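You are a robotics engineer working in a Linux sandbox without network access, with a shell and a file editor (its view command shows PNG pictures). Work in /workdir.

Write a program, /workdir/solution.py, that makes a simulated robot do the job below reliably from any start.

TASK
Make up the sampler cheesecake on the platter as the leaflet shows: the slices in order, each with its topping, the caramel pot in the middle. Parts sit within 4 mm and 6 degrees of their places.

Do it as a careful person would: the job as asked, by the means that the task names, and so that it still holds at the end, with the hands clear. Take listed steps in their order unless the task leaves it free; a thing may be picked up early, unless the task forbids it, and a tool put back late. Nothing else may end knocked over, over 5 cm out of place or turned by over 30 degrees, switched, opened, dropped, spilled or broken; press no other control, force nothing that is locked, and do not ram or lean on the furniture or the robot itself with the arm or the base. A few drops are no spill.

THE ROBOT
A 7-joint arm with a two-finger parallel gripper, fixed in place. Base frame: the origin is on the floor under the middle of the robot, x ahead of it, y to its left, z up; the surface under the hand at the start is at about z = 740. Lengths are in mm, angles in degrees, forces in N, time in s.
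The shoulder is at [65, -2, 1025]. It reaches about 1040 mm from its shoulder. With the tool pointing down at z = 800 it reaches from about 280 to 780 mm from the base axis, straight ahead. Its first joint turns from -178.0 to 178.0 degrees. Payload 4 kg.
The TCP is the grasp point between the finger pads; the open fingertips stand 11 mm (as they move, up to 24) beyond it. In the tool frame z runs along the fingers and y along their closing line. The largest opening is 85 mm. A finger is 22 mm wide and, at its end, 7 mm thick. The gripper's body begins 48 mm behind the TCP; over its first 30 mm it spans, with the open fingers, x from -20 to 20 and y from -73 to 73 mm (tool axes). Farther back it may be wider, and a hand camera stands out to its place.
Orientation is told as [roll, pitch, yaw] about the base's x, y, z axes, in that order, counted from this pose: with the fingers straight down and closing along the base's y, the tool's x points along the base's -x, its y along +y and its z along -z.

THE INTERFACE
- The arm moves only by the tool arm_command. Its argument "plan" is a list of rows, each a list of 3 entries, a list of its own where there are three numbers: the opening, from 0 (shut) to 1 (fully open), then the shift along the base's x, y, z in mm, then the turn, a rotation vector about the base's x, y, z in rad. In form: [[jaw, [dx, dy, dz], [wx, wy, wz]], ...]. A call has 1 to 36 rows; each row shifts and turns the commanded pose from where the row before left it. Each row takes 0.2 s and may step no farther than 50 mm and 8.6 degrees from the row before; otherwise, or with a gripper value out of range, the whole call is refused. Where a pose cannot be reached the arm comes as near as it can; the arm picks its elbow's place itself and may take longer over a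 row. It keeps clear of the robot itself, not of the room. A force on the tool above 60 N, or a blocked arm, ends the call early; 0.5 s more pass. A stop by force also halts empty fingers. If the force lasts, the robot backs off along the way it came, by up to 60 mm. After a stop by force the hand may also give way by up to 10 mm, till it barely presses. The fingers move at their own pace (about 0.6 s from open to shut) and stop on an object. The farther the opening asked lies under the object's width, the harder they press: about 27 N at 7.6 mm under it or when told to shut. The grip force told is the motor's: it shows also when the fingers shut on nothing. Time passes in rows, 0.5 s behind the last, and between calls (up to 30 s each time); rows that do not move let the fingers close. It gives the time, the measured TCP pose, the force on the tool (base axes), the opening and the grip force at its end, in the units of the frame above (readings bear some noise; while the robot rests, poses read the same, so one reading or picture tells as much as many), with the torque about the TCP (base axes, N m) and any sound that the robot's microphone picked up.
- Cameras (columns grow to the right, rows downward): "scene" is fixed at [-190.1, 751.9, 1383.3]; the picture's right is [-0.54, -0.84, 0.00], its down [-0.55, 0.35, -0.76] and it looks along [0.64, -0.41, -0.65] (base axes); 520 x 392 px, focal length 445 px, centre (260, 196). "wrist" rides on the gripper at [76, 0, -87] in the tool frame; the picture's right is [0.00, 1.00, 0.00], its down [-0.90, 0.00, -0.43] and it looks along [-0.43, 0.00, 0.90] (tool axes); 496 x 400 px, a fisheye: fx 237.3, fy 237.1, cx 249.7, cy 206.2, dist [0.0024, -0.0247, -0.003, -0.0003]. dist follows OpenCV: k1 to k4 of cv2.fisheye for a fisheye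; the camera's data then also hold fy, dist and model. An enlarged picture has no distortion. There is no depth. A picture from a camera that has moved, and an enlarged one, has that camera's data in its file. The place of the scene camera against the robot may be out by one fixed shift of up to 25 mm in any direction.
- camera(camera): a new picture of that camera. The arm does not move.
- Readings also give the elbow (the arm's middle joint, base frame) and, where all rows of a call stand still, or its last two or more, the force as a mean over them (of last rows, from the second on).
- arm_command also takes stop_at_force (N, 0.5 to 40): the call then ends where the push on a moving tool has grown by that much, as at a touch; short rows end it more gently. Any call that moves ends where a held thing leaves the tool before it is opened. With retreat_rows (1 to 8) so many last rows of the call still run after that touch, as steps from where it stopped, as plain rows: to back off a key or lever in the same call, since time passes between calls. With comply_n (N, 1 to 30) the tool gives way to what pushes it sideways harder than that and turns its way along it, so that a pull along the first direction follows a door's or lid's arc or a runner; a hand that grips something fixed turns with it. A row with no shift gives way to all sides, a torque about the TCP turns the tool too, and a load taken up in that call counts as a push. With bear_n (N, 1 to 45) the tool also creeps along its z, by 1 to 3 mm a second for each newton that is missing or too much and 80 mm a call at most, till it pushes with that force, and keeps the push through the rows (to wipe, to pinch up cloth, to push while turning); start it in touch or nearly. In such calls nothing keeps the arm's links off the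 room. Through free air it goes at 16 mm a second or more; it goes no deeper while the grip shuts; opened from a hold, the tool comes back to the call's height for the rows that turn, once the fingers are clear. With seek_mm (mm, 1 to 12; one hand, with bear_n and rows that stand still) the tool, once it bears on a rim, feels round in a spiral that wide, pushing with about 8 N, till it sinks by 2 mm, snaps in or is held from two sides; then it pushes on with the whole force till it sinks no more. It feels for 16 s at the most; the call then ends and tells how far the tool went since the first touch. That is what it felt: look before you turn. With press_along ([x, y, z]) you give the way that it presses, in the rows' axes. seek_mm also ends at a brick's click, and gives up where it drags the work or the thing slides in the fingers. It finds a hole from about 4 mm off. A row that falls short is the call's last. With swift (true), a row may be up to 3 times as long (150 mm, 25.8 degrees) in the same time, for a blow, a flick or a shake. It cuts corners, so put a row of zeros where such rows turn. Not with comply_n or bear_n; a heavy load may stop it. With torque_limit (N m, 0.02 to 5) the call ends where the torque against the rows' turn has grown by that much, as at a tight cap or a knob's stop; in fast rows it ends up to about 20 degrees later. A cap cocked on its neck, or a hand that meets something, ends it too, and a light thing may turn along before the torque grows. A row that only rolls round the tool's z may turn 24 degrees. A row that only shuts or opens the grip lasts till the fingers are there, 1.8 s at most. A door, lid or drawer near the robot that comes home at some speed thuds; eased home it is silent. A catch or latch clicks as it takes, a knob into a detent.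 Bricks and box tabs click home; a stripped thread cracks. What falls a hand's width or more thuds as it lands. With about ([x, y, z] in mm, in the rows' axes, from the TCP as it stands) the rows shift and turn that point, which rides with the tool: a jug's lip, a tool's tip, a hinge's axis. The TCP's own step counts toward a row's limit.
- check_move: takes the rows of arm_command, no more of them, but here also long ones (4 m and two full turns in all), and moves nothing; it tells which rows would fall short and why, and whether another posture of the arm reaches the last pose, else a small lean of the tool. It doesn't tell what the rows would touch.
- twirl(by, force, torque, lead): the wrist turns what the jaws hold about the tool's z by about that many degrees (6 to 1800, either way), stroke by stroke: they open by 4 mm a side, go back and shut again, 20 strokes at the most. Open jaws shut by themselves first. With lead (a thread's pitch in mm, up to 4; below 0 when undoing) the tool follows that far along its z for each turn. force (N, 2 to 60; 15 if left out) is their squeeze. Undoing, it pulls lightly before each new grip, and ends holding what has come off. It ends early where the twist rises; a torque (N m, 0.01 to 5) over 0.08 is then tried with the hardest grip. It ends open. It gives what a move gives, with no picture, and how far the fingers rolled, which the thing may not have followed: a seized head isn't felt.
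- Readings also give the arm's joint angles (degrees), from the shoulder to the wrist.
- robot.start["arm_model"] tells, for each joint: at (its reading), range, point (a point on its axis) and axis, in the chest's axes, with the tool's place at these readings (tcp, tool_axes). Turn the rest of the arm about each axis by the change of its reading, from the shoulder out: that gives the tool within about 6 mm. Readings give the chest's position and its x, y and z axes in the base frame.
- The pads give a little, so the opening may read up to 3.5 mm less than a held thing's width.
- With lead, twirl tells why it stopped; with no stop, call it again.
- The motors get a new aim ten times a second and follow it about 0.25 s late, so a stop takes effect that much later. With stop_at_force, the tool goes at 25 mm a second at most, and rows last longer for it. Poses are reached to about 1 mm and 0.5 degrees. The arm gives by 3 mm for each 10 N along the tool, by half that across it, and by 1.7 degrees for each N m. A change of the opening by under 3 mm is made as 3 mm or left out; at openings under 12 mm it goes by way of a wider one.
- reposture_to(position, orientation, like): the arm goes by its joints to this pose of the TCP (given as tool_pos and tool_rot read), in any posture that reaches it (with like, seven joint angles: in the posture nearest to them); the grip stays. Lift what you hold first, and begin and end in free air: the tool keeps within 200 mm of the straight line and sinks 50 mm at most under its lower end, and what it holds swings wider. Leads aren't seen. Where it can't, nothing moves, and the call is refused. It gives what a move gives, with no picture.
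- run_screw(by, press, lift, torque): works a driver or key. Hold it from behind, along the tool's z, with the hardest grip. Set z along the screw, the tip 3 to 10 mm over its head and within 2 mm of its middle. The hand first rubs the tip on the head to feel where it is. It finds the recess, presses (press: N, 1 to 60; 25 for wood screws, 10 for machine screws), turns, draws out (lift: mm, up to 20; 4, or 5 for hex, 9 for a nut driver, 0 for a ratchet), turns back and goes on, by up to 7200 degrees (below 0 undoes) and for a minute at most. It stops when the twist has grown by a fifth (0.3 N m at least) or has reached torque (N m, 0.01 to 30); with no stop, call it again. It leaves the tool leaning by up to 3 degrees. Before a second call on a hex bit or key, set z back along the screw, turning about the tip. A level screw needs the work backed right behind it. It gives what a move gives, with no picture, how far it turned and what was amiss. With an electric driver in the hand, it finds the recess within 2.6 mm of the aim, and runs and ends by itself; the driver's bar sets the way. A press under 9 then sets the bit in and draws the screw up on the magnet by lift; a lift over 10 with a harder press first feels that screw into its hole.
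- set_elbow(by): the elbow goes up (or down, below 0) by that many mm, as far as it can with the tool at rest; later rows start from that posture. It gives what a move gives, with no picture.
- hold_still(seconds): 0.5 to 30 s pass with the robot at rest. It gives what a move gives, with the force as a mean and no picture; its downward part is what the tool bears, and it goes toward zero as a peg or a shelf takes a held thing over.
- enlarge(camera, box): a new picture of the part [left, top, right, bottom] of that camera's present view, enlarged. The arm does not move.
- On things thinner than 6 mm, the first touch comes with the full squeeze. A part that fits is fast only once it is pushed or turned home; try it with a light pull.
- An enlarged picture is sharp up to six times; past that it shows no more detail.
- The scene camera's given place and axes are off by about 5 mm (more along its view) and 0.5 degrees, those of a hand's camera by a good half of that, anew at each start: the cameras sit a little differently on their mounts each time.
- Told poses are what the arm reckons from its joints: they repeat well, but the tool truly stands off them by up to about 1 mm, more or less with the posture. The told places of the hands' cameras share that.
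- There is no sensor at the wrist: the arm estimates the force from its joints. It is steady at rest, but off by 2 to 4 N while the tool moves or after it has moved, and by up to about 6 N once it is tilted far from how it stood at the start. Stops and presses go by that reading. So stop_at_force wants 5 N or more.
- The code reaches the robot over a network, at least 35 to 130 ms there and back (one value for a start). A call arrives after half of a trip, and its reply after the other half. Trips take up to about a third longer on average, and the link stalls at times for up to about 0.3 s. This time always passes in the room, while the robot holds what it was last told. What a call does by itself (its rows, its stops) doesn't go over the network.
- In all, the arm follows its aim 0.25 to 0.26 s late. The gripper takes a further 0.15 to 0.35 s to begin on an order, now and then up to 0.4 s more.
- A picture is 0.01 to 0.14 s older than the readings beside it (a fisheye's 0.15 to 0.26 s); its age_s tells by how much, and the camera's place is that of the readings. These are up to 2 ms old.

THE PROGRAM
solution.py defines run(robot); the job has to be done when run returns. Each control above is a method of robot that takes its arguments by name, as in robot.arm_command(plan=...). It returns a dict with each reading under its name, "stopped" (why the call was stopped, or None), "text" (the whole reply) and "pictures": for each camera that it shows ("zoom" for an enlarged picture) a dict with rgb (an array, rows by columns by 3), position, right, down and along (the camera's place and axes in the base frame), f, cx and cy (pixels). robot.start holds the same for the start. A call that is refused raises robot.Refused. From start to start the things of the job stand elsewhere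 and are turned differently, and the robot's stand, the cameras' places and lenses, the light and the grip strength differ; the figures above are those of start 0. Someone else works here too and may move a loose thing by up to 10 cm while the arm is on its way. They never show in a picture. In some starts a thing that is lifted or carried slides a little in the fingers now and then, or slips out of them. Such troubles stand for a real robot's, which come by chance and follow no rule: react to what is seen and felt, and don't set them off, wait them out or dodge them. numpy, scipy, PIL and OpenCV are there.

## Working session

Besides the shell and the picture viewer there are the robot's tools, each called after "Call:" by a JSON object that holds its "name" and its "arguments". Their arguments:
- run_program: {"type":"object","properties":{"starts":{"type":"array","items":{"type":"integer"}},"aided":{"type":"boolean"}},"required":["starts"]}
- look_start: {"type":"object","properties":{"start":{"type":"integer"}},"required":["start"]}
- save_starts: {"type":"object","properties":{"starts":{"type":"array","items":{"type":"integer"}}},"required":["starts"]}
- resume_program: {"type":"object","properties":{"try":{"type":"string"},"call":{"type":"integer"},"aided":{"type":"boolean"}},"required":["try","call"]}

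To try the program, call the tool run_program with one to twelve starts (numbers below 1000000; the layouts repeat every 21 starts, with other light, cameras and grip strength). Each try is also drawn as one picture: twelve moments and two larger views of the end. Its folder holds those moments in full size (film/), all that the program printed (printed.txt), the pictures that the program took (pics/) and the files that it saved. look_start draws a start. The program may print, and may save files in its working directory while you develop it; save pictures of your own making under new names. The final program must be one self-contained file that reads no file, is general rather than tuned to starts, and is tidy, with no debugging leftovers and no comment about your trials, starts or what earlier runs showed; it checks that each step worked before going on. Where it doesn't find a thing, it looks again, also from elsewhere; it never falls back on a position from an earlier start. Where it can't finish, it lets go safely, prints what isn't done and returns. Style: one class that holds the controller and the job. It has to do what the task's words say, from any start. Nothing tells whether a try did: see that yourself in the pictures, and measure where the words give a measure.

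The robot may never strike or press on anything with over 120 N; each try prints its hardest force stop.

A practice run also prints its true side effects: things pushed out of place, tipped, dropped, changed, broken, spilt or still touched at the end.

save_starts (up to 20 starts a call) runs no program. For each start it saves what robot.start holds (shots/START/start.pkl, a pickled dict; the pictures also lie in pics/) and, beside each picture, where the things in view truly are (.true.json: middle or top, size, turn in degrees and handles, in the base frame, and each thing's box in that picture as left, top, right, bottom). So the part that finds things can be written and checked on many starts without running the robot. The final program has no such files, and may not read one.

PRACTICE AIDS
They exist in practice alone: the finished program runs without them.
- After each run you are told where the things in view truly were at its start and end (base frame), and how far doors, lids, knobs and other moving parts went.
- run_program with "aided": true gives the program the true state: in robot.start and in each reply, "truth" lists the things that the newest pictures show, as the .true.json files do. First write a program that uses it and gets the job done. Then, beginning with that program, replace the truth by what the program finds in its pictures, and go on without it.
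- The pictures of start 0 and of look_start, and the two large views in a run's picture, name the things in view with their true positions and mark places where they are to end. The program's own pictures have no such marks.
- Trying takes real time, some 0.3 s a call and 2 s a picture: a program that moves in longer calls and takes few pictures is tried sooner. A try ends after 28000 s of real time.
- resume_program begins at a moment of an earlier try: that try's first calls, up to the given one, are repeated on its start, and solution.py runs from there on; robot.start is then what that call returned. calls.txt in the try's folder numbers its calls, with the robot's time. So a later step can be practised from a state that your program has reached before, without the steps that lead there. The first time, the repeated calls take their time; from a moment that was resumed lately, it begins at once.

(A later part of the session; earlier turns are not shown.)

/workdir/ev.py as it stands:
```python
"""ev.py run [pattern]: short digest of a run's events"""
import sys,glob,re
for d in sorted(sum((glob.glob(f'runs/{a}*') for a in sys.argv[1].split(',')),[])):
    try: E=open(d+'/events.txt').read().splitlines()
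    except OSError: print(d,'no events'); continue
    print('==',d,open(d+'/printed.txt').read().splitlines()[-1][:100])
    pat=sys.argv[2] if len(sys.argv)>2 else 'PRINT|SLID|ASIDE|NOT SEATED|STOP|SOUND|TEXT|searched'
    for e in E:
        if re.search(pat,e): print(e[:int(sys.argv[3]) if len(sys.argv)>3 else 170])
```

Call:
{"name": "run_program", "arguments": {"starts": [22,24,7,34,37,10,11,12], "aided": true}}

```text
start 22: the program ran to its end; ended at 1757 s after 861 calls; force stops 0; side effects: sampler top3 broken; picture: runs/023_start22/film.png
truly, at the start (base frame, mm): ribbed platter middle [509.0, 364.0, 748.0], turned -50.0 degrees; strawberry cheesecake slice middle [418.0, 509.0, 771.0], turned 9.0 degrees; lemon cheesecake slice middle [170.0, 461.0, 771.0], turned 16.0 degrees; chocolate cheesecake slice middle [374.0, 665.0, 771.0], turned -160.0 degrees; blackberry cheesecake slice middle [248.0, 635.0, 761.0], turned 13.0 degrees; strawberry cheesecake slice middle [352.0, 572.0, 771.0], turned -155.0 degrees; lemon cheesecake slice middle [457.0, 586.0, 771.0], turned 137.0 degrees; chocolate cheesecake slice middle [253.0, 372.0, 771.0], turned -88.0 degrees; blackberry cheesecake slice middle [269.0, 523.0, 771.0], turned 137.0 degrees; meringue middle [605.0, 199.0, 763.0], turned -118.0 degrees; truffle middle [549.0, 87.0, 761.0], turned 89.0 degrees; blackberry middle [567.0, -17.0, 750.0], turned 133.0 degrees; strawberry middle [749.0, 107.0, 753.0], turned -165.0 degrees; meringue middle [476.0, 169.0, 753.0], turned 81.0 degrees; truffle middle [699.0, 148.0, 761.0], turned -177.0 degrees; blackberry middle [801.0, 118.0, 750.0], turned -123.0 degrees
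truly, at the end (base frame, mm): ribbed platter middle [509.0, 364.0, 748.0], turned -50.0 degrees; strawberry cheesecake slice middle [544.0, 322.0, 773.0], turned -50.0 degrees; lemon cheesecake slice middle [454.0, 369.0, 773.0], turned 175.0 degrees; chocolate cheesecake slice middle [551.0, 399.0, 773.0], turned 40.0 degrees; blackberry cheesecake slice middle [513.0, 419.0, 773.0], turned 85.0 degrees; strawberry cheesecake slice middle [474.0, 406.0, 773.0], turned 130.0 degrees; lemon cheesecake slice middle [564.0, 359.0, 773.0], turned -5.0 degrees; chocolate cheesecake slice middle [468.0, 328.0, 773.0], turned -140.0 degrees; blackberry cheesecake slice middle [504.0, 309.0, 773.0], turned -95.0 degrees; strawberry middle [470.0, 411.0, 801.0], turned -15.0 degrees; meringue middle [605.0, 199.0, 763.0], turned -118.0 degrees; truffle middle [464.0, 325.0, 799.0], turned 126.0 degrees; blackberry middle [513.0, 422.0, 799.0], turned 104.0 degrees; strawberry middle [547.0, 318.0, 801.0], turned -101.0 degrees; meringue middle [476.0, 169.0, 753.0], turned 81.0 degrees; truffle middle [555.0, 402.0, 799.0], turned -150.0 degrees
Looking again, as something stands beside the blackberry slice.
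Looking again, as the blackberry won't sit in its place.
Looking again, as the blackberry isn't where it was.
Looking again, as the blackberry isn't where it was.
Looking again, as the blackberry isn't where it was.
Looking again, as the blackberry isn't where it was.
Looking again, as the blackberry isn't where it was.
Not in place: blackberry, blackberry, meringue, meringue.
seated 13 pictures 300 real 1785s cpu 570s

start 24: the program ran to its end; ended at 1276 s after 739 calls; force stops 0; side effects: none; picture: runs/023_start24/film.png
truly, at the start (base frame, mm): ribbed platter middle [570.0, -105.0, 748.0], turned -91.0 degrees; strawberry cheesecake slice middle [512.0, 48.0, 771.0], turned -100.0 degrees; lemon cheesecake slice middle [403.0, 196.0, 771.0], turned -127.0 degrees; chocolate cheesecake slice middle [679.0, 175.0, 771.0], turned 87.0 degrees; blackberry cheesecake slice middle [687.0, 267.0, 761.0], turned -122.0 degrees; strawberry cheesecake slice middle [592.0, 179.0, 771.0], turned 87.0 degrees; lemon cheesecake slice middle [574.0, 258.0, 765.0], turned -168.0 degrees; chocolate cheesecake slice middle [379.0, 89.0, 771.0], turned 100.0 degrees; blackberry cheesecake slice middle [509.0, 144.0, 771.0], turned -56.0 degrees; strawberry middle [471.0, -448.0, 753.0], turned -66.0 degrees; meringue middle [479.0, -313.0, 763.0], turned 152.0 degrees; truffle middle [359.0, -371.0, 751.0], turned -10.0 degrees; blackberry middle [341.0, -306.0, 750.0], turned 78.0 degrees; strawberry middle [475.0, -357.0, 763.0], turned 4.0 degrees; meringue middle [392.0, -256.0, 763.0], turned -10.0 degrees; truffle middle [624.0, -268.0, 761.0], turned -97.0 degrees
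truly, at the end (base frame, mm): ribbed platter middle [570.0, -105.0, 748.0], turned -91.0 degrees; strawberry cheesecake slice middle [571.0, -50.0, 773.0], turned 90.0 degrees; lemon cheesecake slice middle [532.0, -66.0, 773.0], turned 135.0 degrees; chocolate cheesecake slice middle [626.0, -105.0, 773.0], turned -1.0 degrees; blackberry cheesecake slice middle [610.0, -66.0, 773.0], turned 44.0 degrees; strawberry cheesecake slice middle [569.0, -160.0, 773.0], turned -91.0 degrees; lemon cheesecake slice middle [609.0, -144.0, 773.0], turned -46.0 degrees; chocolate cheesecake slice middle [515.0, -105.0, 773.0], turned 179.0 degrees; blackberry cheesecake slice middle [531.0, -143.0, 773.0], turned -135.0 degrees; strawberry middle [571.0, -46.0, 801.0], turned 24.0 degrees; meringue middle [479.0, -313.0, 763.0], turned 152.0 degrees; truffle middle [510.0, -105.0, 799.0], turned -104.0 degrees; blackberry middle [593.0, -327.0, 762.0], turned -25.0 degrees; strawberry middle [568.0, -165.0, 801.0], turned 36.0 degrees; meringue middle [392.0, -256.0, 763.0], turned -10.0 degrees; truffle middle [631.0, -105.0, 799.0], turned -88.0 degrees
Looking again, as the arm stopped: stopped in row 4: the held thing left the tool; the commanded pose is now the measured one.
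Looking again, as something stands beside the strawberry.
Looking again, as something stands beside the strawberry.
Looking again, as the arm stopped: stopped in row 1: the held thing left the tool; the commanded pose is now the measured one.
Looking again, as the blackberry isn't where it was.
Looking again, as the blackberry isn't where it was.
Looking again, as the blackberry isn't where it was.
Not in place: blackberry, blackberry, meringue, meringue.
seated 13 pictures 264 real 1152s cpu 124s

start 7: the program ran to its end; ended at 961 s after 554 calls; force stops 0; side effects: none; picture: runs/023_start7/film.png
truly, at the start (base frame, mm): ribbed platter middle [476.0, 335.0, 748.0], turned -139.0 degrees; strawberry cheesecake slice middle [460.0, 552.0, 771.0], turned 166.0 degrees; lemon cheesecake slice middle [198.0, 446.0, 771.0], turned 138.0 degrees; chocolate cheesecake slice middle [440.0, 646.0, 769.0], turned 127.0 degrees; blackberry cheesecake slice middle [340.0, 444.0, 771.0], turned -9.0 degrees; strawberry cheesecake slice middle [386.0, 703.0, 767.0], turned -69.0 degrees; lemon cheesecake slice middle [259.0, 640.0, 761.0], turned -33.0 degrees; chocolate cheesecake slice middle [244.0, 353.0, 771.0], turned 4.0 degrees; blackberry cheesecake slice middle [322.0, 576.0, 771.0], turned 170.0 degrees; strawberry middle [760.0, 313.0, 763.0], turned -73.0 degrees; meringue middle [602.0, 188.0, 763.0], turned 83.0 degrees; truffle middle [457.0, 193.0, 750.0], turned 52.0 degrees; blackberry middle [630.0, 40.0, 761.0], turned 169.0 degrees; strawberry middle [766.0, 237.0, 763.0], turned 93.0 degrees; meringue middle [619.0, -16.0, 753.0], turned -132.0 degrees; truffle middle [662.0, 112.0, 761.0], turned -68.0 degrees
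truly, at the end (base frame, mm): ribbed platter middle [476.0, 335.0, 748.0], turned -139.0 degrees; strawberry cheesecake slice middle [440.0, 375.0, 773.0], turned 131.0 degrees; lemon cheesecake slice middle [421.0, 338.0, 773.0], turned 177.0 degrees; chocolate cheesecake slice middle [518.0, 371.0, 773.0], turned 41.0 degrees; blackberry cheesecake slice middle [480.0, 390.0, 773.0], turned 86.0 degrees; strawberry cheesecake slice middle [513.0, 293.0, 773.0], turned -48.0 degrees; lemon cheesecake slice middle [532.0, 330.0, 773.0], turned -3.0 degrees; chocolate cheesecake slice middle [434.0, 297.0, 773.0], turned -139.0 degrees; blackberry cheesecake slice middle [473.0, 280.0, 773.0], turned -93.0 degrees; strawberry middle [436.0, 379.0, 801.0], turned -69.0 degrees; meringue middle [537.0, 330.0, 801.0], turned 90.0 degrees; truffle middle [432.0, 294.0, 799.0], turned 24.0 degrees; blackberry middle [481.0, 395.0, 799.0], turned -157.0 degrees; strawberry middle [516.0, 289.0, 801.0], turned 103.0 degrees; meringue middle [417.0, 340.0, 801.0], turned -130.0 degrees; truffle middle [523.0, 374.0, 799.0], turned -46.0 degrees
Looking again, as something stands beside the chocolate slice.
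The cheesecake is made up.
seated 17 pictures 188 real 847s cpu 91s

start 34: the program ran to its end; ended at 1307 s after 785 calls; force stops 0; side effects: none; picture: runs/023_start34/film.png
truly, at the start (base frame, mm): ribbed platter middle [501.0, 424.0, 748.0], turned -42.0 degrees; strawberry cheesecake slice middle [327.0, 514.0, 771.0], turned 135.0 degrees; lemon cheesecake slice middle [183.0, 547.0, 771.0], turned 44.0 degrees; chocolate cheesecake slice middle [347.0, 729.0, 771.0], turned -123.0 degrees; blackberry cheesecake slice middle [389.0, 576.0, 771.0], turned 135.0 degrees; strawberry cheesecake slice middle [297.0, 658.0, 771.0], turned 76.0 degrees; lemon cheesecake slice middle [469.0, 607.0, 771.0], turned -25.0 degrees; chocolate cheesecake slice middle [284.0, 427.0, 771.0], turned -166.0 degrees; blackberry cheesecake slice middle [260.0, 580.0, 771.0], turned 135.0 degrees; strawberry middle [747.0, 356.0, 763.0], turned 128.0 degrees; meringue middle [705.0, 119.0, 748.0], turned 20.0 degrees; truffle middle [577.0, 101.0, 751.0], turned 144.0 degrees; blackberry middle [695.0, 40.0, 751.0], turned 44.0 degrees; strawberry middle [731.0, 240.0, 763.0], turned -33.0 degrees; meringue middle [470.0, 229.0, 753.0], turned 48.0 degrees; truffle middle [763.0, 163.0, 751.0], turned -121.0 degrees
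truly, at the end (base frame, mm): ribbed platter middle [501.0, 424.0, 748.0], turned -42.0 degrees; strawberry cheesecake slice middle [461.0, 461.0, 773.0], turned 138.0 degrees; lemon cheesecake slice middle [446.0, 422.0, 773.0], turned -178.0 degrees; chocolate cheesecake slice middle [538.0, 465.0, 773.0], turned 47.0 degrees; blackberry cheesecake slice middle [498.0, 479.0, 773.0], turned 93.0 degrees; strawberry cheesecake slice middle [542.0, 388.0, 773.0], turned -43.0 degrees; lemon cheesecake slice middle [556.0, 427.0, 773.0], turned 3.0 degrees; chocolate cheesecake slice middle [464.0, 383.0, 773.0], turned -132.0 degrees; blackberry cheesecake slice middle [503.0, 369.0, 773.0], turned -87.0 degrees; strawberry middle [456.0, 465.0, 801.0], turned 157.0 degrees; meringue middle [561.0, 428.0, 801.0], turned -85.0 degrees; truffle middle [542.0, 469.0, 799.0], turned 137.0 degrees; blackberry middle [505.0, 365.0, 799.0], turned 42.0 degrees; strawberry middle [545.0, 384.0, 801.0], turned -37.0 degrees; meringue middle [441.0, 423.0, 801.0], turned 141.0 degrees; truffle middle [461.0, 380.0, 799.0], turned -60.0 degrees
Looking again, as the arm stopped: stopped in row 8: the held thing left the tool; the commanded pose is now the measured one.
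Looking again, as the blackberry slice isn't where it was.
Looking again, as no blackberry can be taken.
The cheesecake is made up.
seated 17 pictures 279 real 1140s cpu 132s

start 37: the program ran to its end; ended at 1877 s after 869 calls; force stops 0; side effects: none; picture: runs/023_start37/film.png
truly, at the start (base frame, mm): ribbed platter middle [463.0, 322.0, 748.0], turned -45.0 degrees; strawberry cheesecake slice middle [353.0, 419.0, 771.0], turned -168.0 degrees; lemon cheesecake slice middle [145.0, 407.0, 771.0], turned 66.0 degrees; chocolate cheesecake slice middle [333.0, 642.0, 771.0], turned 28.0 degrees; blackberry cheesecake slice middle [165.0, 547.0, 761.0], turned -44.0 degrees; strawberry cheesecake slice middle [263.0, 562.0, 771.0], turned -66.0 degrees; lemon cheesecake slice middle [386.0, 527.0, 771.0], turned 69.0 degrees; chocolate cheesecake slice middle [195.0, 334.0, 771.0], turned 105.0 degrees; blackberry cheesecake slice middle [223.0, 479.0, 771.0], turned 135.0 degrees; strawberry middle [689.0, 28.0, 750.0], turned -14.0 degrees; meringue middle [607.0, 161.0, 763.0], turned -10.0 degrees; truffle middle [457.0, 102.0, 761.0], turned -93.0 degrees; blackberry middle [540.0, -11.0, 751.0], turned 176.0 degrees; strawberry middle [713.0, 201.0, 763.0], turned -75.0 degrees; meringue middle [463.0, 160.0, 750.0], turned -135.0 degrees; truffle middle [648.0, 279.0, 761.0], turned -157.0 degrees
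truly, at the end (base frame, mm): ribbed platter middle [463.0, 322.0, 748.0], turned -45.0 degrees; strawberry cheesecake slice middle [424.0, 360.0, 773.0], turned 134.0 degrees; lemon cheesecake slice middle [519.0, 321.0, 773.0], turned 0.0 degrees; chocolate cheesecake slice middle [502.0, 360.0, 773.0], turned 44.0 degrees; blackberry cheesecake slice middle [165.0, 547.0, 761.0], turned -44.0 degrees; strawberry cheesecake slice middle [88.0, 540.0, 761.0], turned 19.0 degrees; lemon cheesecake slice middle [409.0, 322.0, 773.0], turned -180.0 degrees; blackberry cheesecake slice middle [223.0, 479.0, 771.0], turned 135.0 degrees; strawberry middle [689.0, 28.0, 750.0], turned -14.0 degrees; meringue middle [607.0, 161.0, 763.0], turned -10.0 degrees; truffle middle [457.0, 102.0, 761.0], turned -93.0 degrees; blackberry middle [540.0, -11.0, 751.0], turned 176.0 degrees; strawberry middle [713.0, 201.0, 763.0], turned -75.0 degrees; meringue middle [463.0, 160.0, 750.0], turned -135.0 degrees; truffle middle [648.0, 279.0, 761.0], turned -157.0 degrees; blackberry middle [682.0, -17.0, 751.0], turned -96.0 degrees
Looking again, as no strawberry slice is to be seen.
Looking again, as no strawberry slice is to be seen.
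Looking again, as the arm stopped: stopped in row 3: the force on the tool changed by as much as was asked; the commanded pose now lies on the row's line, as far along as the tool got.
Looking again, as no chocolate slice is to be seen.
Looking again, as the strawberry slice isn't where it was left.
Looking again, as no strawberry slice is to be seen.
Looking again, as no strawberry slice is to be seen.
Not in place: strawberry slice, strawberry slice, lemon slice, lemon slice, chocolate slice, chocolate slice, blackberry slice, blackberry slice, caramel pot, truffle, truffle, strawberry, strawberry, blackberry, blackberry, meringue, meringue.
seated 0 pictures 377 real 1753s cpu 563s

start 10: the program ran to its end; ended at 1177 s after 658 calls; force stops 0; side effects: none; picture: runs/023_start10/film.png
truly, at the start (base frame, mm): ribbed platter middle [546.0, 307.0, 748.0], turned -45.0 degrees; strawberry cheesecake slice middle [372.0, 410.0, 771.0], turned 20.0 degrees; lemon cheesecake slice middle [212.0, 411.0, 771.0], turned -5.0 degrees; chocolate cheesecake slice middle [437.0, 655.0, 768.0], turned 69.0 degrees; blackberry cheesecake slice middle [447.0, 469.0, 771.0], turned -41.0 degrees; strawberry cheesecake slice middle [337.0, 558.0, 771.0], turned -141.0 degrees; lemon cheesecake slice middle [520.0, 517.0, 771.0], turned -90.0 degrees; chocolate cheesecake slice middle [314.0, 301.0, 771.0], turned -139.0 degrees; blackberry cheesecake slice middle [294.0, 479.0, 771.0], turned 135.0 degrees; strawberry middle [765.0, 139.0, 763.0], turned 93.0 degrees; meringue middle [755.0, 32.0, 750.0], turned -132.0 degrees; truffle middle [516.0, 130.0, 751.0], turned 114.0 degrees; blackberry middle [631.0, 2.0, 761.0], turned -20.0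 degrees; strawberry middle [611.0, 156.0, 763.0], turned -169.0 degrees; meringue middle [696.0, -45.0, 753.0], turned 172.0 degrees; truffle middle [733.0, 95.0, 761.0], turned 115.0 degrees
truly, at the end (base frame, mm): ribbed platter middle [546.0, 307.0, 748.0], turned -45.0 degrees; strawberry cheesecake slice middle [585.0, 268.0, 773.0], turned -45.0 degrees; lemon cheesecake slice middle [601.0, 307.0, 773.0], turned 0.0 degrees; chocolate cheesecake slice middle [585.0, 346.0, 773.0], turned 45.0 degrees; blackberry cheesecake slice middle [547.0, 252.0, 773.0], turned -90.0 degrees; strawberry cheesecake slice middle [507.0, 346.0, 773.0], turned 135.0 degrees; lemon cheesecake slice middle [491.0, 307.0, 773.0], turned 180.0 degrees; chocolate cheesecake slice middle [507.0, 268.0, 773.0], turned -135.0 degrees; blackberry cheesecake slice middle [546.0, 362.0, 773.0], turned 90.0 degrees; strawberry middle [504.0, 349.0, 801.0], turned 156.0 degrees; meringue middle [606.0, 307.0, 801.0], turned 96.0 degrees; truffle middle [504.0, 264.0, 799.0], turned -161.0 degrees; blackberry middle [546.0, 367.0, 799.0], turned 7.0 degrees; strawberry middle [588.0, 264.0, 801.0], turned -144.0 degrees; meringue middle [486.0, 307.0, 801.0], turned -164.0 degrees; truffle middle [590.0, 350.0, 799.0], turned 150.0 degrees
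Looking again, as the meringue isn't where it was left.
The cheesecake is made up.
seated 17 pictures 213 real 991s cpu 109s

start 11: the program ran to its end; ended at 1022 s after 577 calls; force stops 0; side effects: none; picture: runs/023_start11/film.png
truly, at the start (base frame, mm): ribbed platter middle [529.0, 412.0, 748.0], turned 136.0 degrees; strawberry cheesecake slice middle [356.0, 504.0, 771.0], turned -134.0 degrees; lemon cheesecake slice middle [185.0, 471.0, 771.0], turned -144.0 degrees; chocolate cheesecake slice middle [382.0, 638.0, 771.0], turned 135.0 degrees; blackberry cheesecake slice middle [314.0, 702.0, 761.0], turned 165.0 degrees; strawberry cheesecake slice middle [320.0, 576.0, 771.0], turned 135.0 degrees; lemon cheesecake slice middle [227.0, 628.0, 761.0], turned -104.0 degrees; chocolate cheesecake slice middle [202.0, 368.0, 766.0], turned 103.0 degrees; blackberry cheesecake slice middle [258.0, 514.0, 771.0], turned 135.0 degrees; strawberry middle [751.0, 96.0, 753.0], turned -87.0 degrees; meringue middle [683.0, 109.0, 763.0], turned -51.0 degrees; truffle middle [477.0, 71.0, 750.0], turned 132.0 degrees; blackberry middle [472.0, 171.0, 750.0], turned 97.0 degrees; strawberry middle [636.0, 246.0, 763.0], turned 100.0 degrees; meringue middle [665.0, 18.0, 753.0], turned -149.0 degrees; truffle middle [753.0, 237.0, 761.0], turned -156.0 degrees
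truly, at the end (base frame, mm): ribbed platter middle [529.0, 412.0, 748.0], turned 136.0 degrees; strawberry cheesecake slice middle [568.0, 374.0, 773.0], turned -45.0 degrees; lemon cheesecake slice middle [584.0, 413.0, 773.0], turned 1.0 degrees; chocolate cheesecake slice middle [567.0, 451.0, 773.0], turned 45.0 degrees; blackberry cheesecake slice middle [528.0, 467.0, 773.0], turned 90.0 degrees; strawberry cheesecake slice middle [489.0, 451.0, 773.0], turned 136.0 degrees; lemon cheesecake slice middle [474.0, 411.0, 773.0], turned -179.0 degrees; chocolate cheesecake slice middle [490.0, 373.0, 773.0], turned -134.0 degrees; blackberry cheesecake slice middle [529.0, 357.0, 773.0], turned -89.0 degrees; strawberry middle [572.0, 370.0, 801.0], turned -42.0 degrees; meringue middle [589.0, 414.0, 801.0], turned -19.0 degrees; truffle middle [487.0, 370.0, 799.0], turned -136.0 degrees; blackberry middle [529.0, 352.0, 799.0], turned 121.0 degrees; strawberry middle [485.0, 453.0, 801.0], turned 121.0 degrees; meringue middle [469.0, 411.0, 801.0], turned -92.0 degrees; truffle middle [570.0, 454.0, 799.0], turned -150.0 degrees
Looking again, as something stands beside the blackberry slice.
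The cheesecake is made up.
seated 17 pictures 198 real 854s cpu 87s

start 12: the program ran to its end; ended at 1200 s after 679 calls; force stops 0; side effects: none; picture: runs/023_start12/film.png
truly, at the start (base frame, mm): ribbed platter middle [555.0, 408.0, 748.0], turned 140.0 degrees; strawberry cheesecake slice middle [325.0, 448.0, 771.0], turned 135.0 degrees; lemon cheesecake slice middle [214.0, 445.0, 771.0], turned 104.0 degrees; chocolate cheesecake slice middle [392.0, 702.0, 767.0], turned -148.0 degrees; blackberry cheesecake slice middle [373.0, 526.0, 771.0], turned -30.0 degrees; strawberry cheesecake slice middle [320.0, 576.0, 771.0], turned 135.0 degrees; lemon cheesecake slice middle [448.0, 571.0, 771.0], turned 135.0 degrees; chocolate cheesecake slice middle [284.0, 360.0, 771.0], turned 103.0 degrees; blackberry cheesecake slice middle [258.0, 514.0, 771.0], turned 135.0 degrees; strawberry middle [767.0, 211.0, 763.0], turned -97.0 degrees; meringue middle [643.0, 222.0, 763.0], turned 25.0 degrees; truffle middle [484.0, 188.0, 751.0], turned -56.0 degrees; blackberry middle [681.0, 8.0, 751.0], turned 152.0 degrees; strawberry middle [591.0, 231.0, 763.0], turned -27.0 degrees; meringue middle [585.0, 4.0, 750.0], turned -45.0 degrees; truffle middle [730.0, 123.0, 761.0], turned 169.0 degrees
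truly, at the end (base frame, mm): ribbed platter middle [555.0, 408.0, 748.0], turned 140.0 degrees; strawberry cheesecake slice middle [597.0, 373.0, 773.0], turned -39.0 degrees; lemon cheesecake slice middle [500.0, 403.0, 773.0], turned -174.0 degrees; chocolate cheesecake slice middle [591.0, 449.0, 773.0], turned 51.0 degrees; blackberry cheesecake slice middle [551.0, 463.0, 773.0], turned 96.0 degrees; strawberry cheesecake slice middle [513.0, 443.0, 773.0], turned 140.0 degrees; lemon cheesecake slice middle [611.0, 413.0, 773.0], turned 6.0 degrees; chocolate cheesecake slice middle [520.0, 365.0, 773.0], turned -130.0 degrees; blackberry cheesecake slice middle [560.0, 353.0, 773.0], turned -85.0 degrees; strawberry middle [509.0, 446.0, 801.0], turned -63.0 degrees; meringue middle [495.0, 403.0, 801.0], turned 60.0 degrees; truffle middle [517.0, 361.0, 799.0], turned -1.0 degrees; blackberry middle [561.0, 349.0, 799.0], turned -170.0 degrees; strawberry middle [601.0, 370.0, 801.0], turned -32.0 degrees; meringue middle [616.0, 413.0, 801.0], turned 3.0 degrees; truffle middle [594.0, 452.0, 799.0], turned -167.0 degrees
Looking again, as something stands beside the chocolate slice.
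Looking again, as something stands beside the blackberry.
The cheesecake is made up.
seated 17 pictures 218 real 1024s cpu 108s
```

```bash
cd /workdir && sed -i "s|glob.glob(f'runs/{a}\*')|glob.glob(f'runs/{a}' if '_' in a else f'runs/{a}*')|" ev.py && python3 ev.py 023_start22 . 175 | awk '/hold blackberry slant/{f=1} f' | grep -v "SEATED [sl]\|SEATED [cb][a-z]* \(slice\|pot\)\|SEATED truffle" | head -75
```

```text
[435 p149 t750] hold blackberry slant 72 pos [-10.5   0.   24.7] polar [513.8 232.5] lean 30
[437 p150 t757]    confirm blackberry [-0.1  0.1] 0.0 a=0.67 d=[0.4 0.4 0.2] tilt 102/101 
[439 p151 t760]    confirm blackberry [-0.  -0.4] 0.0 a=0.70 d=[0.4 0.1 0.2] tilt 102/101 
[442 p151 t765] STOP stopped in row 2: the held thing left the tool; the commanded pose is now the measured one [0.2, -0.9, 1.8] 19.2 0.8
[448 p151 t773]    grip 21.0 ['19.8:20.0/2.3', '18.8:19.2/0.8', '18.0:18.5/0.1', '17.3:18.1/1.9', '16.9:17.8/2.9']
[449 p151 t775]    goal ASIDE [397.9 575.3 752.6] tilt 16 polar [667.3  89.1] lean 57
[454 p152 t786]    in hand  a=0.52 17.8 3.0 d=[-0.2  0.5  0.4] tilt 16/16 
[468 p155 t810] inspect blackberry [397.9 575.3 752.6] tilt 0 z 750.0 0.55 d=[-0.2  0.1  0.5] tilt 0/0 
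[468 p155 t810] hold blackberry slant 0 pos [ 0.   0.  30.8] polar [666.9 174.9] lean 0
[470 p156 t818]    confirm blackberry [-0.   0.2] 0.0 a=0.52 d=[-0.3  0.3  0.5] tilt 0/0 
[472 p157 t821]    confirm blackberry [ 0.1 -0.2] 0.0 a=0.48 d=[-0.2  0.1  0.5] tilt 0/0 
[477 p157 t828]    grip 21.0 ['19.8:20.4/2.0', '19.2:20.0/2.3', '18.8:20.0/3.6']
[478 p157 t830]    goal seat polar [620.4 182.2] lean 0
[480 p158 t833]    in hand SLID a=0.47 20.0 3.7 d=[ 0.1 -0.   0.3] tilt 12/1 
[480 p158 t833]    goal seat polar [624.1 212. ] lean 12
[482 p159 t836]    in hand  a=0.49 20.0 3.0 d=[ 0.1 -0.4 -1.1] tilt 0/12 
[483 p160 t836]    confirm blackberry slice [0.2 0.3] -0.2 a=0.71 d=[ 0.2 -0.1 -0.4] tilt 0/0 dyaw 0.1
[495 p164 t854] inspect blackberry [513.2 423.7 787.8] tilt 161 z 783.8 0.55 d=[-0.2 -0.8 -3.3] tilt 161/0 
[495 p164 t854]    NOT SEATED
[495 p164 t854] hold blackberry None
[495 p164 t854] hold blackberry slant 42 pos [ 2.4 -0.  28. ] polar [739.2 141.4] lean 59
[499 p165 t867]    confirm blackberry [ 0.  -0.1] 0.0 a=0.75 d=[-0.3  0.2  0.2] tilt 101/101 
[501 p166 t871]    confirm blackberry [-0.3  0.4] 0.0 a=0.77 d=[-0.6  0.6  0.2] tilt 101/101 
[504 p166 t875]    grip 21.0 ['19.8:20.4/1.5', '19.2:20.0/3.1']
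[505 p166 t877]    goal ASIDE [403.4 572.2 753.6] tilt 16 polar [667.5  91.7] lean 26
[509 p167 t887]    in hand  a=0.71 20.0 2.4 d=[ 0.1 -0.2  1.5] tilt 16/17 
[519 p170 t905] inspect blackberry [403.4 572.2 753.6] tilt 0 z 750.0 0.67 d=[-0.1 -0.2  0.5] tilt 0/0 
[519 p170 t905] hold blackberry slant 0 pos [ 0.   0.  30.8] polar [665.5 174.1] lean 0
[521 p171 t938]    confirm blackberry [-0.3 -0.3] 0.0 a=0.70 d=[-0.4 -0.5  0.5] tilt 0/0 
[523 p172 t942]    confirm blackberry [ 0.1 -0.2] 0.0 a=0.61 d=[-0.4 -0.7  0.5] tilt 0/0 
[526 p172 t946]    grip 21.0 ['19.8:20.4/1.1', '19.2:20.4/2.3']
[527 p172 t948]    goal ASIDE [308.7 495.8 750.5] tilt 0 polar [554.5 176.9] lean 0
[529 p173 t950]    in hand  a=0.66 20.4 2.6 d=[-0.6 -0.5 -0.1] tilt 0/0 
[539 p176 t966] inspect blackberry [308.7 495.8 750.5] tilt 0 z 750.0 0.67 d=[-0.2  0.3  0.5] tilt 0/0 
[539 p176 t966] hold blackberry slant 0 pos [ 0.   0.  30.8] polar [555.2 178.5] lean 0
[541 p177 t999]    confirm blackberry [-0.1 -0.2] 0.0 a=0.68 d=[-0.3  0.1  0.5] tilt 0/0 
[543 p178 t1003]    confirm blackberry [ 0.  -0.4] 0.0 a=0.62 d=[-0.3 -0.3  0.5] tilt 0/0 
[546 p178 t1007]    grip 21.0 ['19.8:20.4/1.6', '19.2:20.0/2.7']
[547 p178 t1009]    goal ASIDE [400.7 573.8 750.5] tilt 0 polar [667.1 180.7] lean 0
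[549 p179 t1012]    in hand  a=0.59 20.0 2.6 d=[-1.  -0.7 -0. ] tilt 0/0 
[559 p182 t1028] inspect blackberry [400.7 573.8 750.5] tilt 0 z 750.0 0.69 d=[-0.8  0.2  0.5] tilt 0/0 
[559 p182 t1028] hold blackberry slant 0 pos [ 0.   0.  30.8] polar [667.4 186. ] lean 0
[561 p183 t1060]    confirm blackberry [-0.4 -0.9] 0.0 a=0.71 d=[-1.2 -0.7  0.5] tilt 0/0 
[563 p184 t1064]    confirm blackberry [0. 0.] 0.0 a=0.58 d=[-1.2 -0.7  0.5] tilt 0/0 
[568 p184 t1071]    grip 21.0 ['19.8:20.4/0.4', '19.2:20.0/1.9', '18.8:20.0/3.2']
[569 p184 t1073]    goal ASIDE [308.7 495.8 750.5] tilt 0 polar [554.3 176.6] lean 0
[571 p185 t1076]    in hand  a=0.71 20.0 3.0 d=[-0.1 -1.2 -0.2] tilt 0/0 
[582 p188 t1093] inspect blackberry [308.7 495.8 750.5] tilt 0 z 750.0 0.73 d=[-0.5 -0.5  0.5] tilt 0/0 
[582 p188 t1093] PRINT Looking again, as the blackberry won't sit in its place.
[591 p192 t1106] platter [508.8 363.6 740. ] d=[-0.2 -0.4  0.5] tilt 0/0 dyaw 0.0
[611 p201 t1134] survey 3 right -45.0 wall 512
[617 p204 t1149] inspect blackberry [512.8 419.8 788.8] tilt 0 z 787.8 0.50 d=[ 0.  -0.4  0.3] tilt 0/0 
[617 p204 t1149] searched cake 4
[617 p204 t1149] hold blackberry slant 0 pos [ 0.   0.  30.8] polar [555.2 179.7] lean 0
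[619 p205 t1182]    confirm blackberry [-0.4 -0.2] 0.0 a=0.68 d=[-0.8 -0.7  0.5] tilt 0/0 
[621 p206 t1186]    confirm blackberry [ 0.4 -0.3] 0.0 a=0.60 d=[-0.5 -1.   0.5] tilt 0/0 
[634 p206 t1203]    grip 21.0 ['19.8:20.4/1.5', '19.2:20.0/2.6', '18.8:18.1/33.0', '19.3:19.2/0.2', '18.0:18.5/0.3', '17.3:18.1/1.7', '16.9:18.1/2.8']
[635 p206 t1205]    goal ASIDE [ 96.8 537.6 740.5] tilt 0 polar [539.2 169.1] lean 0
[637 p207 t1209]    in hand  a=0.59 18.1 2.5 d=[-0.8 -1.2  0.4] tilt 0/0 
[647 p210 t1225] inspect blackberry [ 96.8 537.6 740.5] tilt 0 z 740.0 0.73 d=[-1.2  0.4  0.5] tilt 0/0 
[647 p210 t1225] hold blackberry slant 0 pos [ 0.   0.  30.8] polar [540.5 177.4] lean 0
[649 p211 t1258] confirm RAISED the blackberry isn't where it was
[649 p211 t1258] PRINT Looking again, as the blackberry isn't where it was.
[658 p215 t1273] platter [508.7 363.6 740. ] d=[-0.3 -0.4  0.5] tilt 0/0 dyaw 0.0
[688 p227 t1319] inspect blackberry [ 95.9 540.4 739.4] tilt 0 z 740.0 0.74 d=[-1.   0.4  0.5] tilt 0/0 
[688 p227 t1319] survey 3 right -45.0 wall 512
[694 p230 t1330] inspect blackberry [513.  420.  789.3] tilt 179 z 784.0 0.62 d=[-0.2 -0.8 -3.5] tilt 179/0 
[694 p230 t1330] searched cake 4
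[694 p230 t1330] hold blackberry slant 0 pos [ 0.   0.  30.8] polar [540.6 172.7] lean 0
[696 p231 t1365] confirm RAISED the blackberry isn't where it was
[696 p231 t1365] PRINT Looking again, as the blackberry isn't where it was.
[705 p235 t1380] platter [508.9 363.8 740. ] d=[-0.1 -0.2  0.5] tilt 0/0 dyaw 0.0
[731 p247 t1423] inspect blackberry [ 94.6 540.7 739.1] tilt 0 z 740.0 0.72 d=[-1.   0.1  0.5] tilt 0/0 
[731 p247 t1423] survey 3 right -45.0 wall 512
[737 p250 t1434] inspect blackberry [513.  420.2 789.1] tilt 0 z 787.8 0.52 d=[-0.  -0.2  0.3] tilt 0/0 
```

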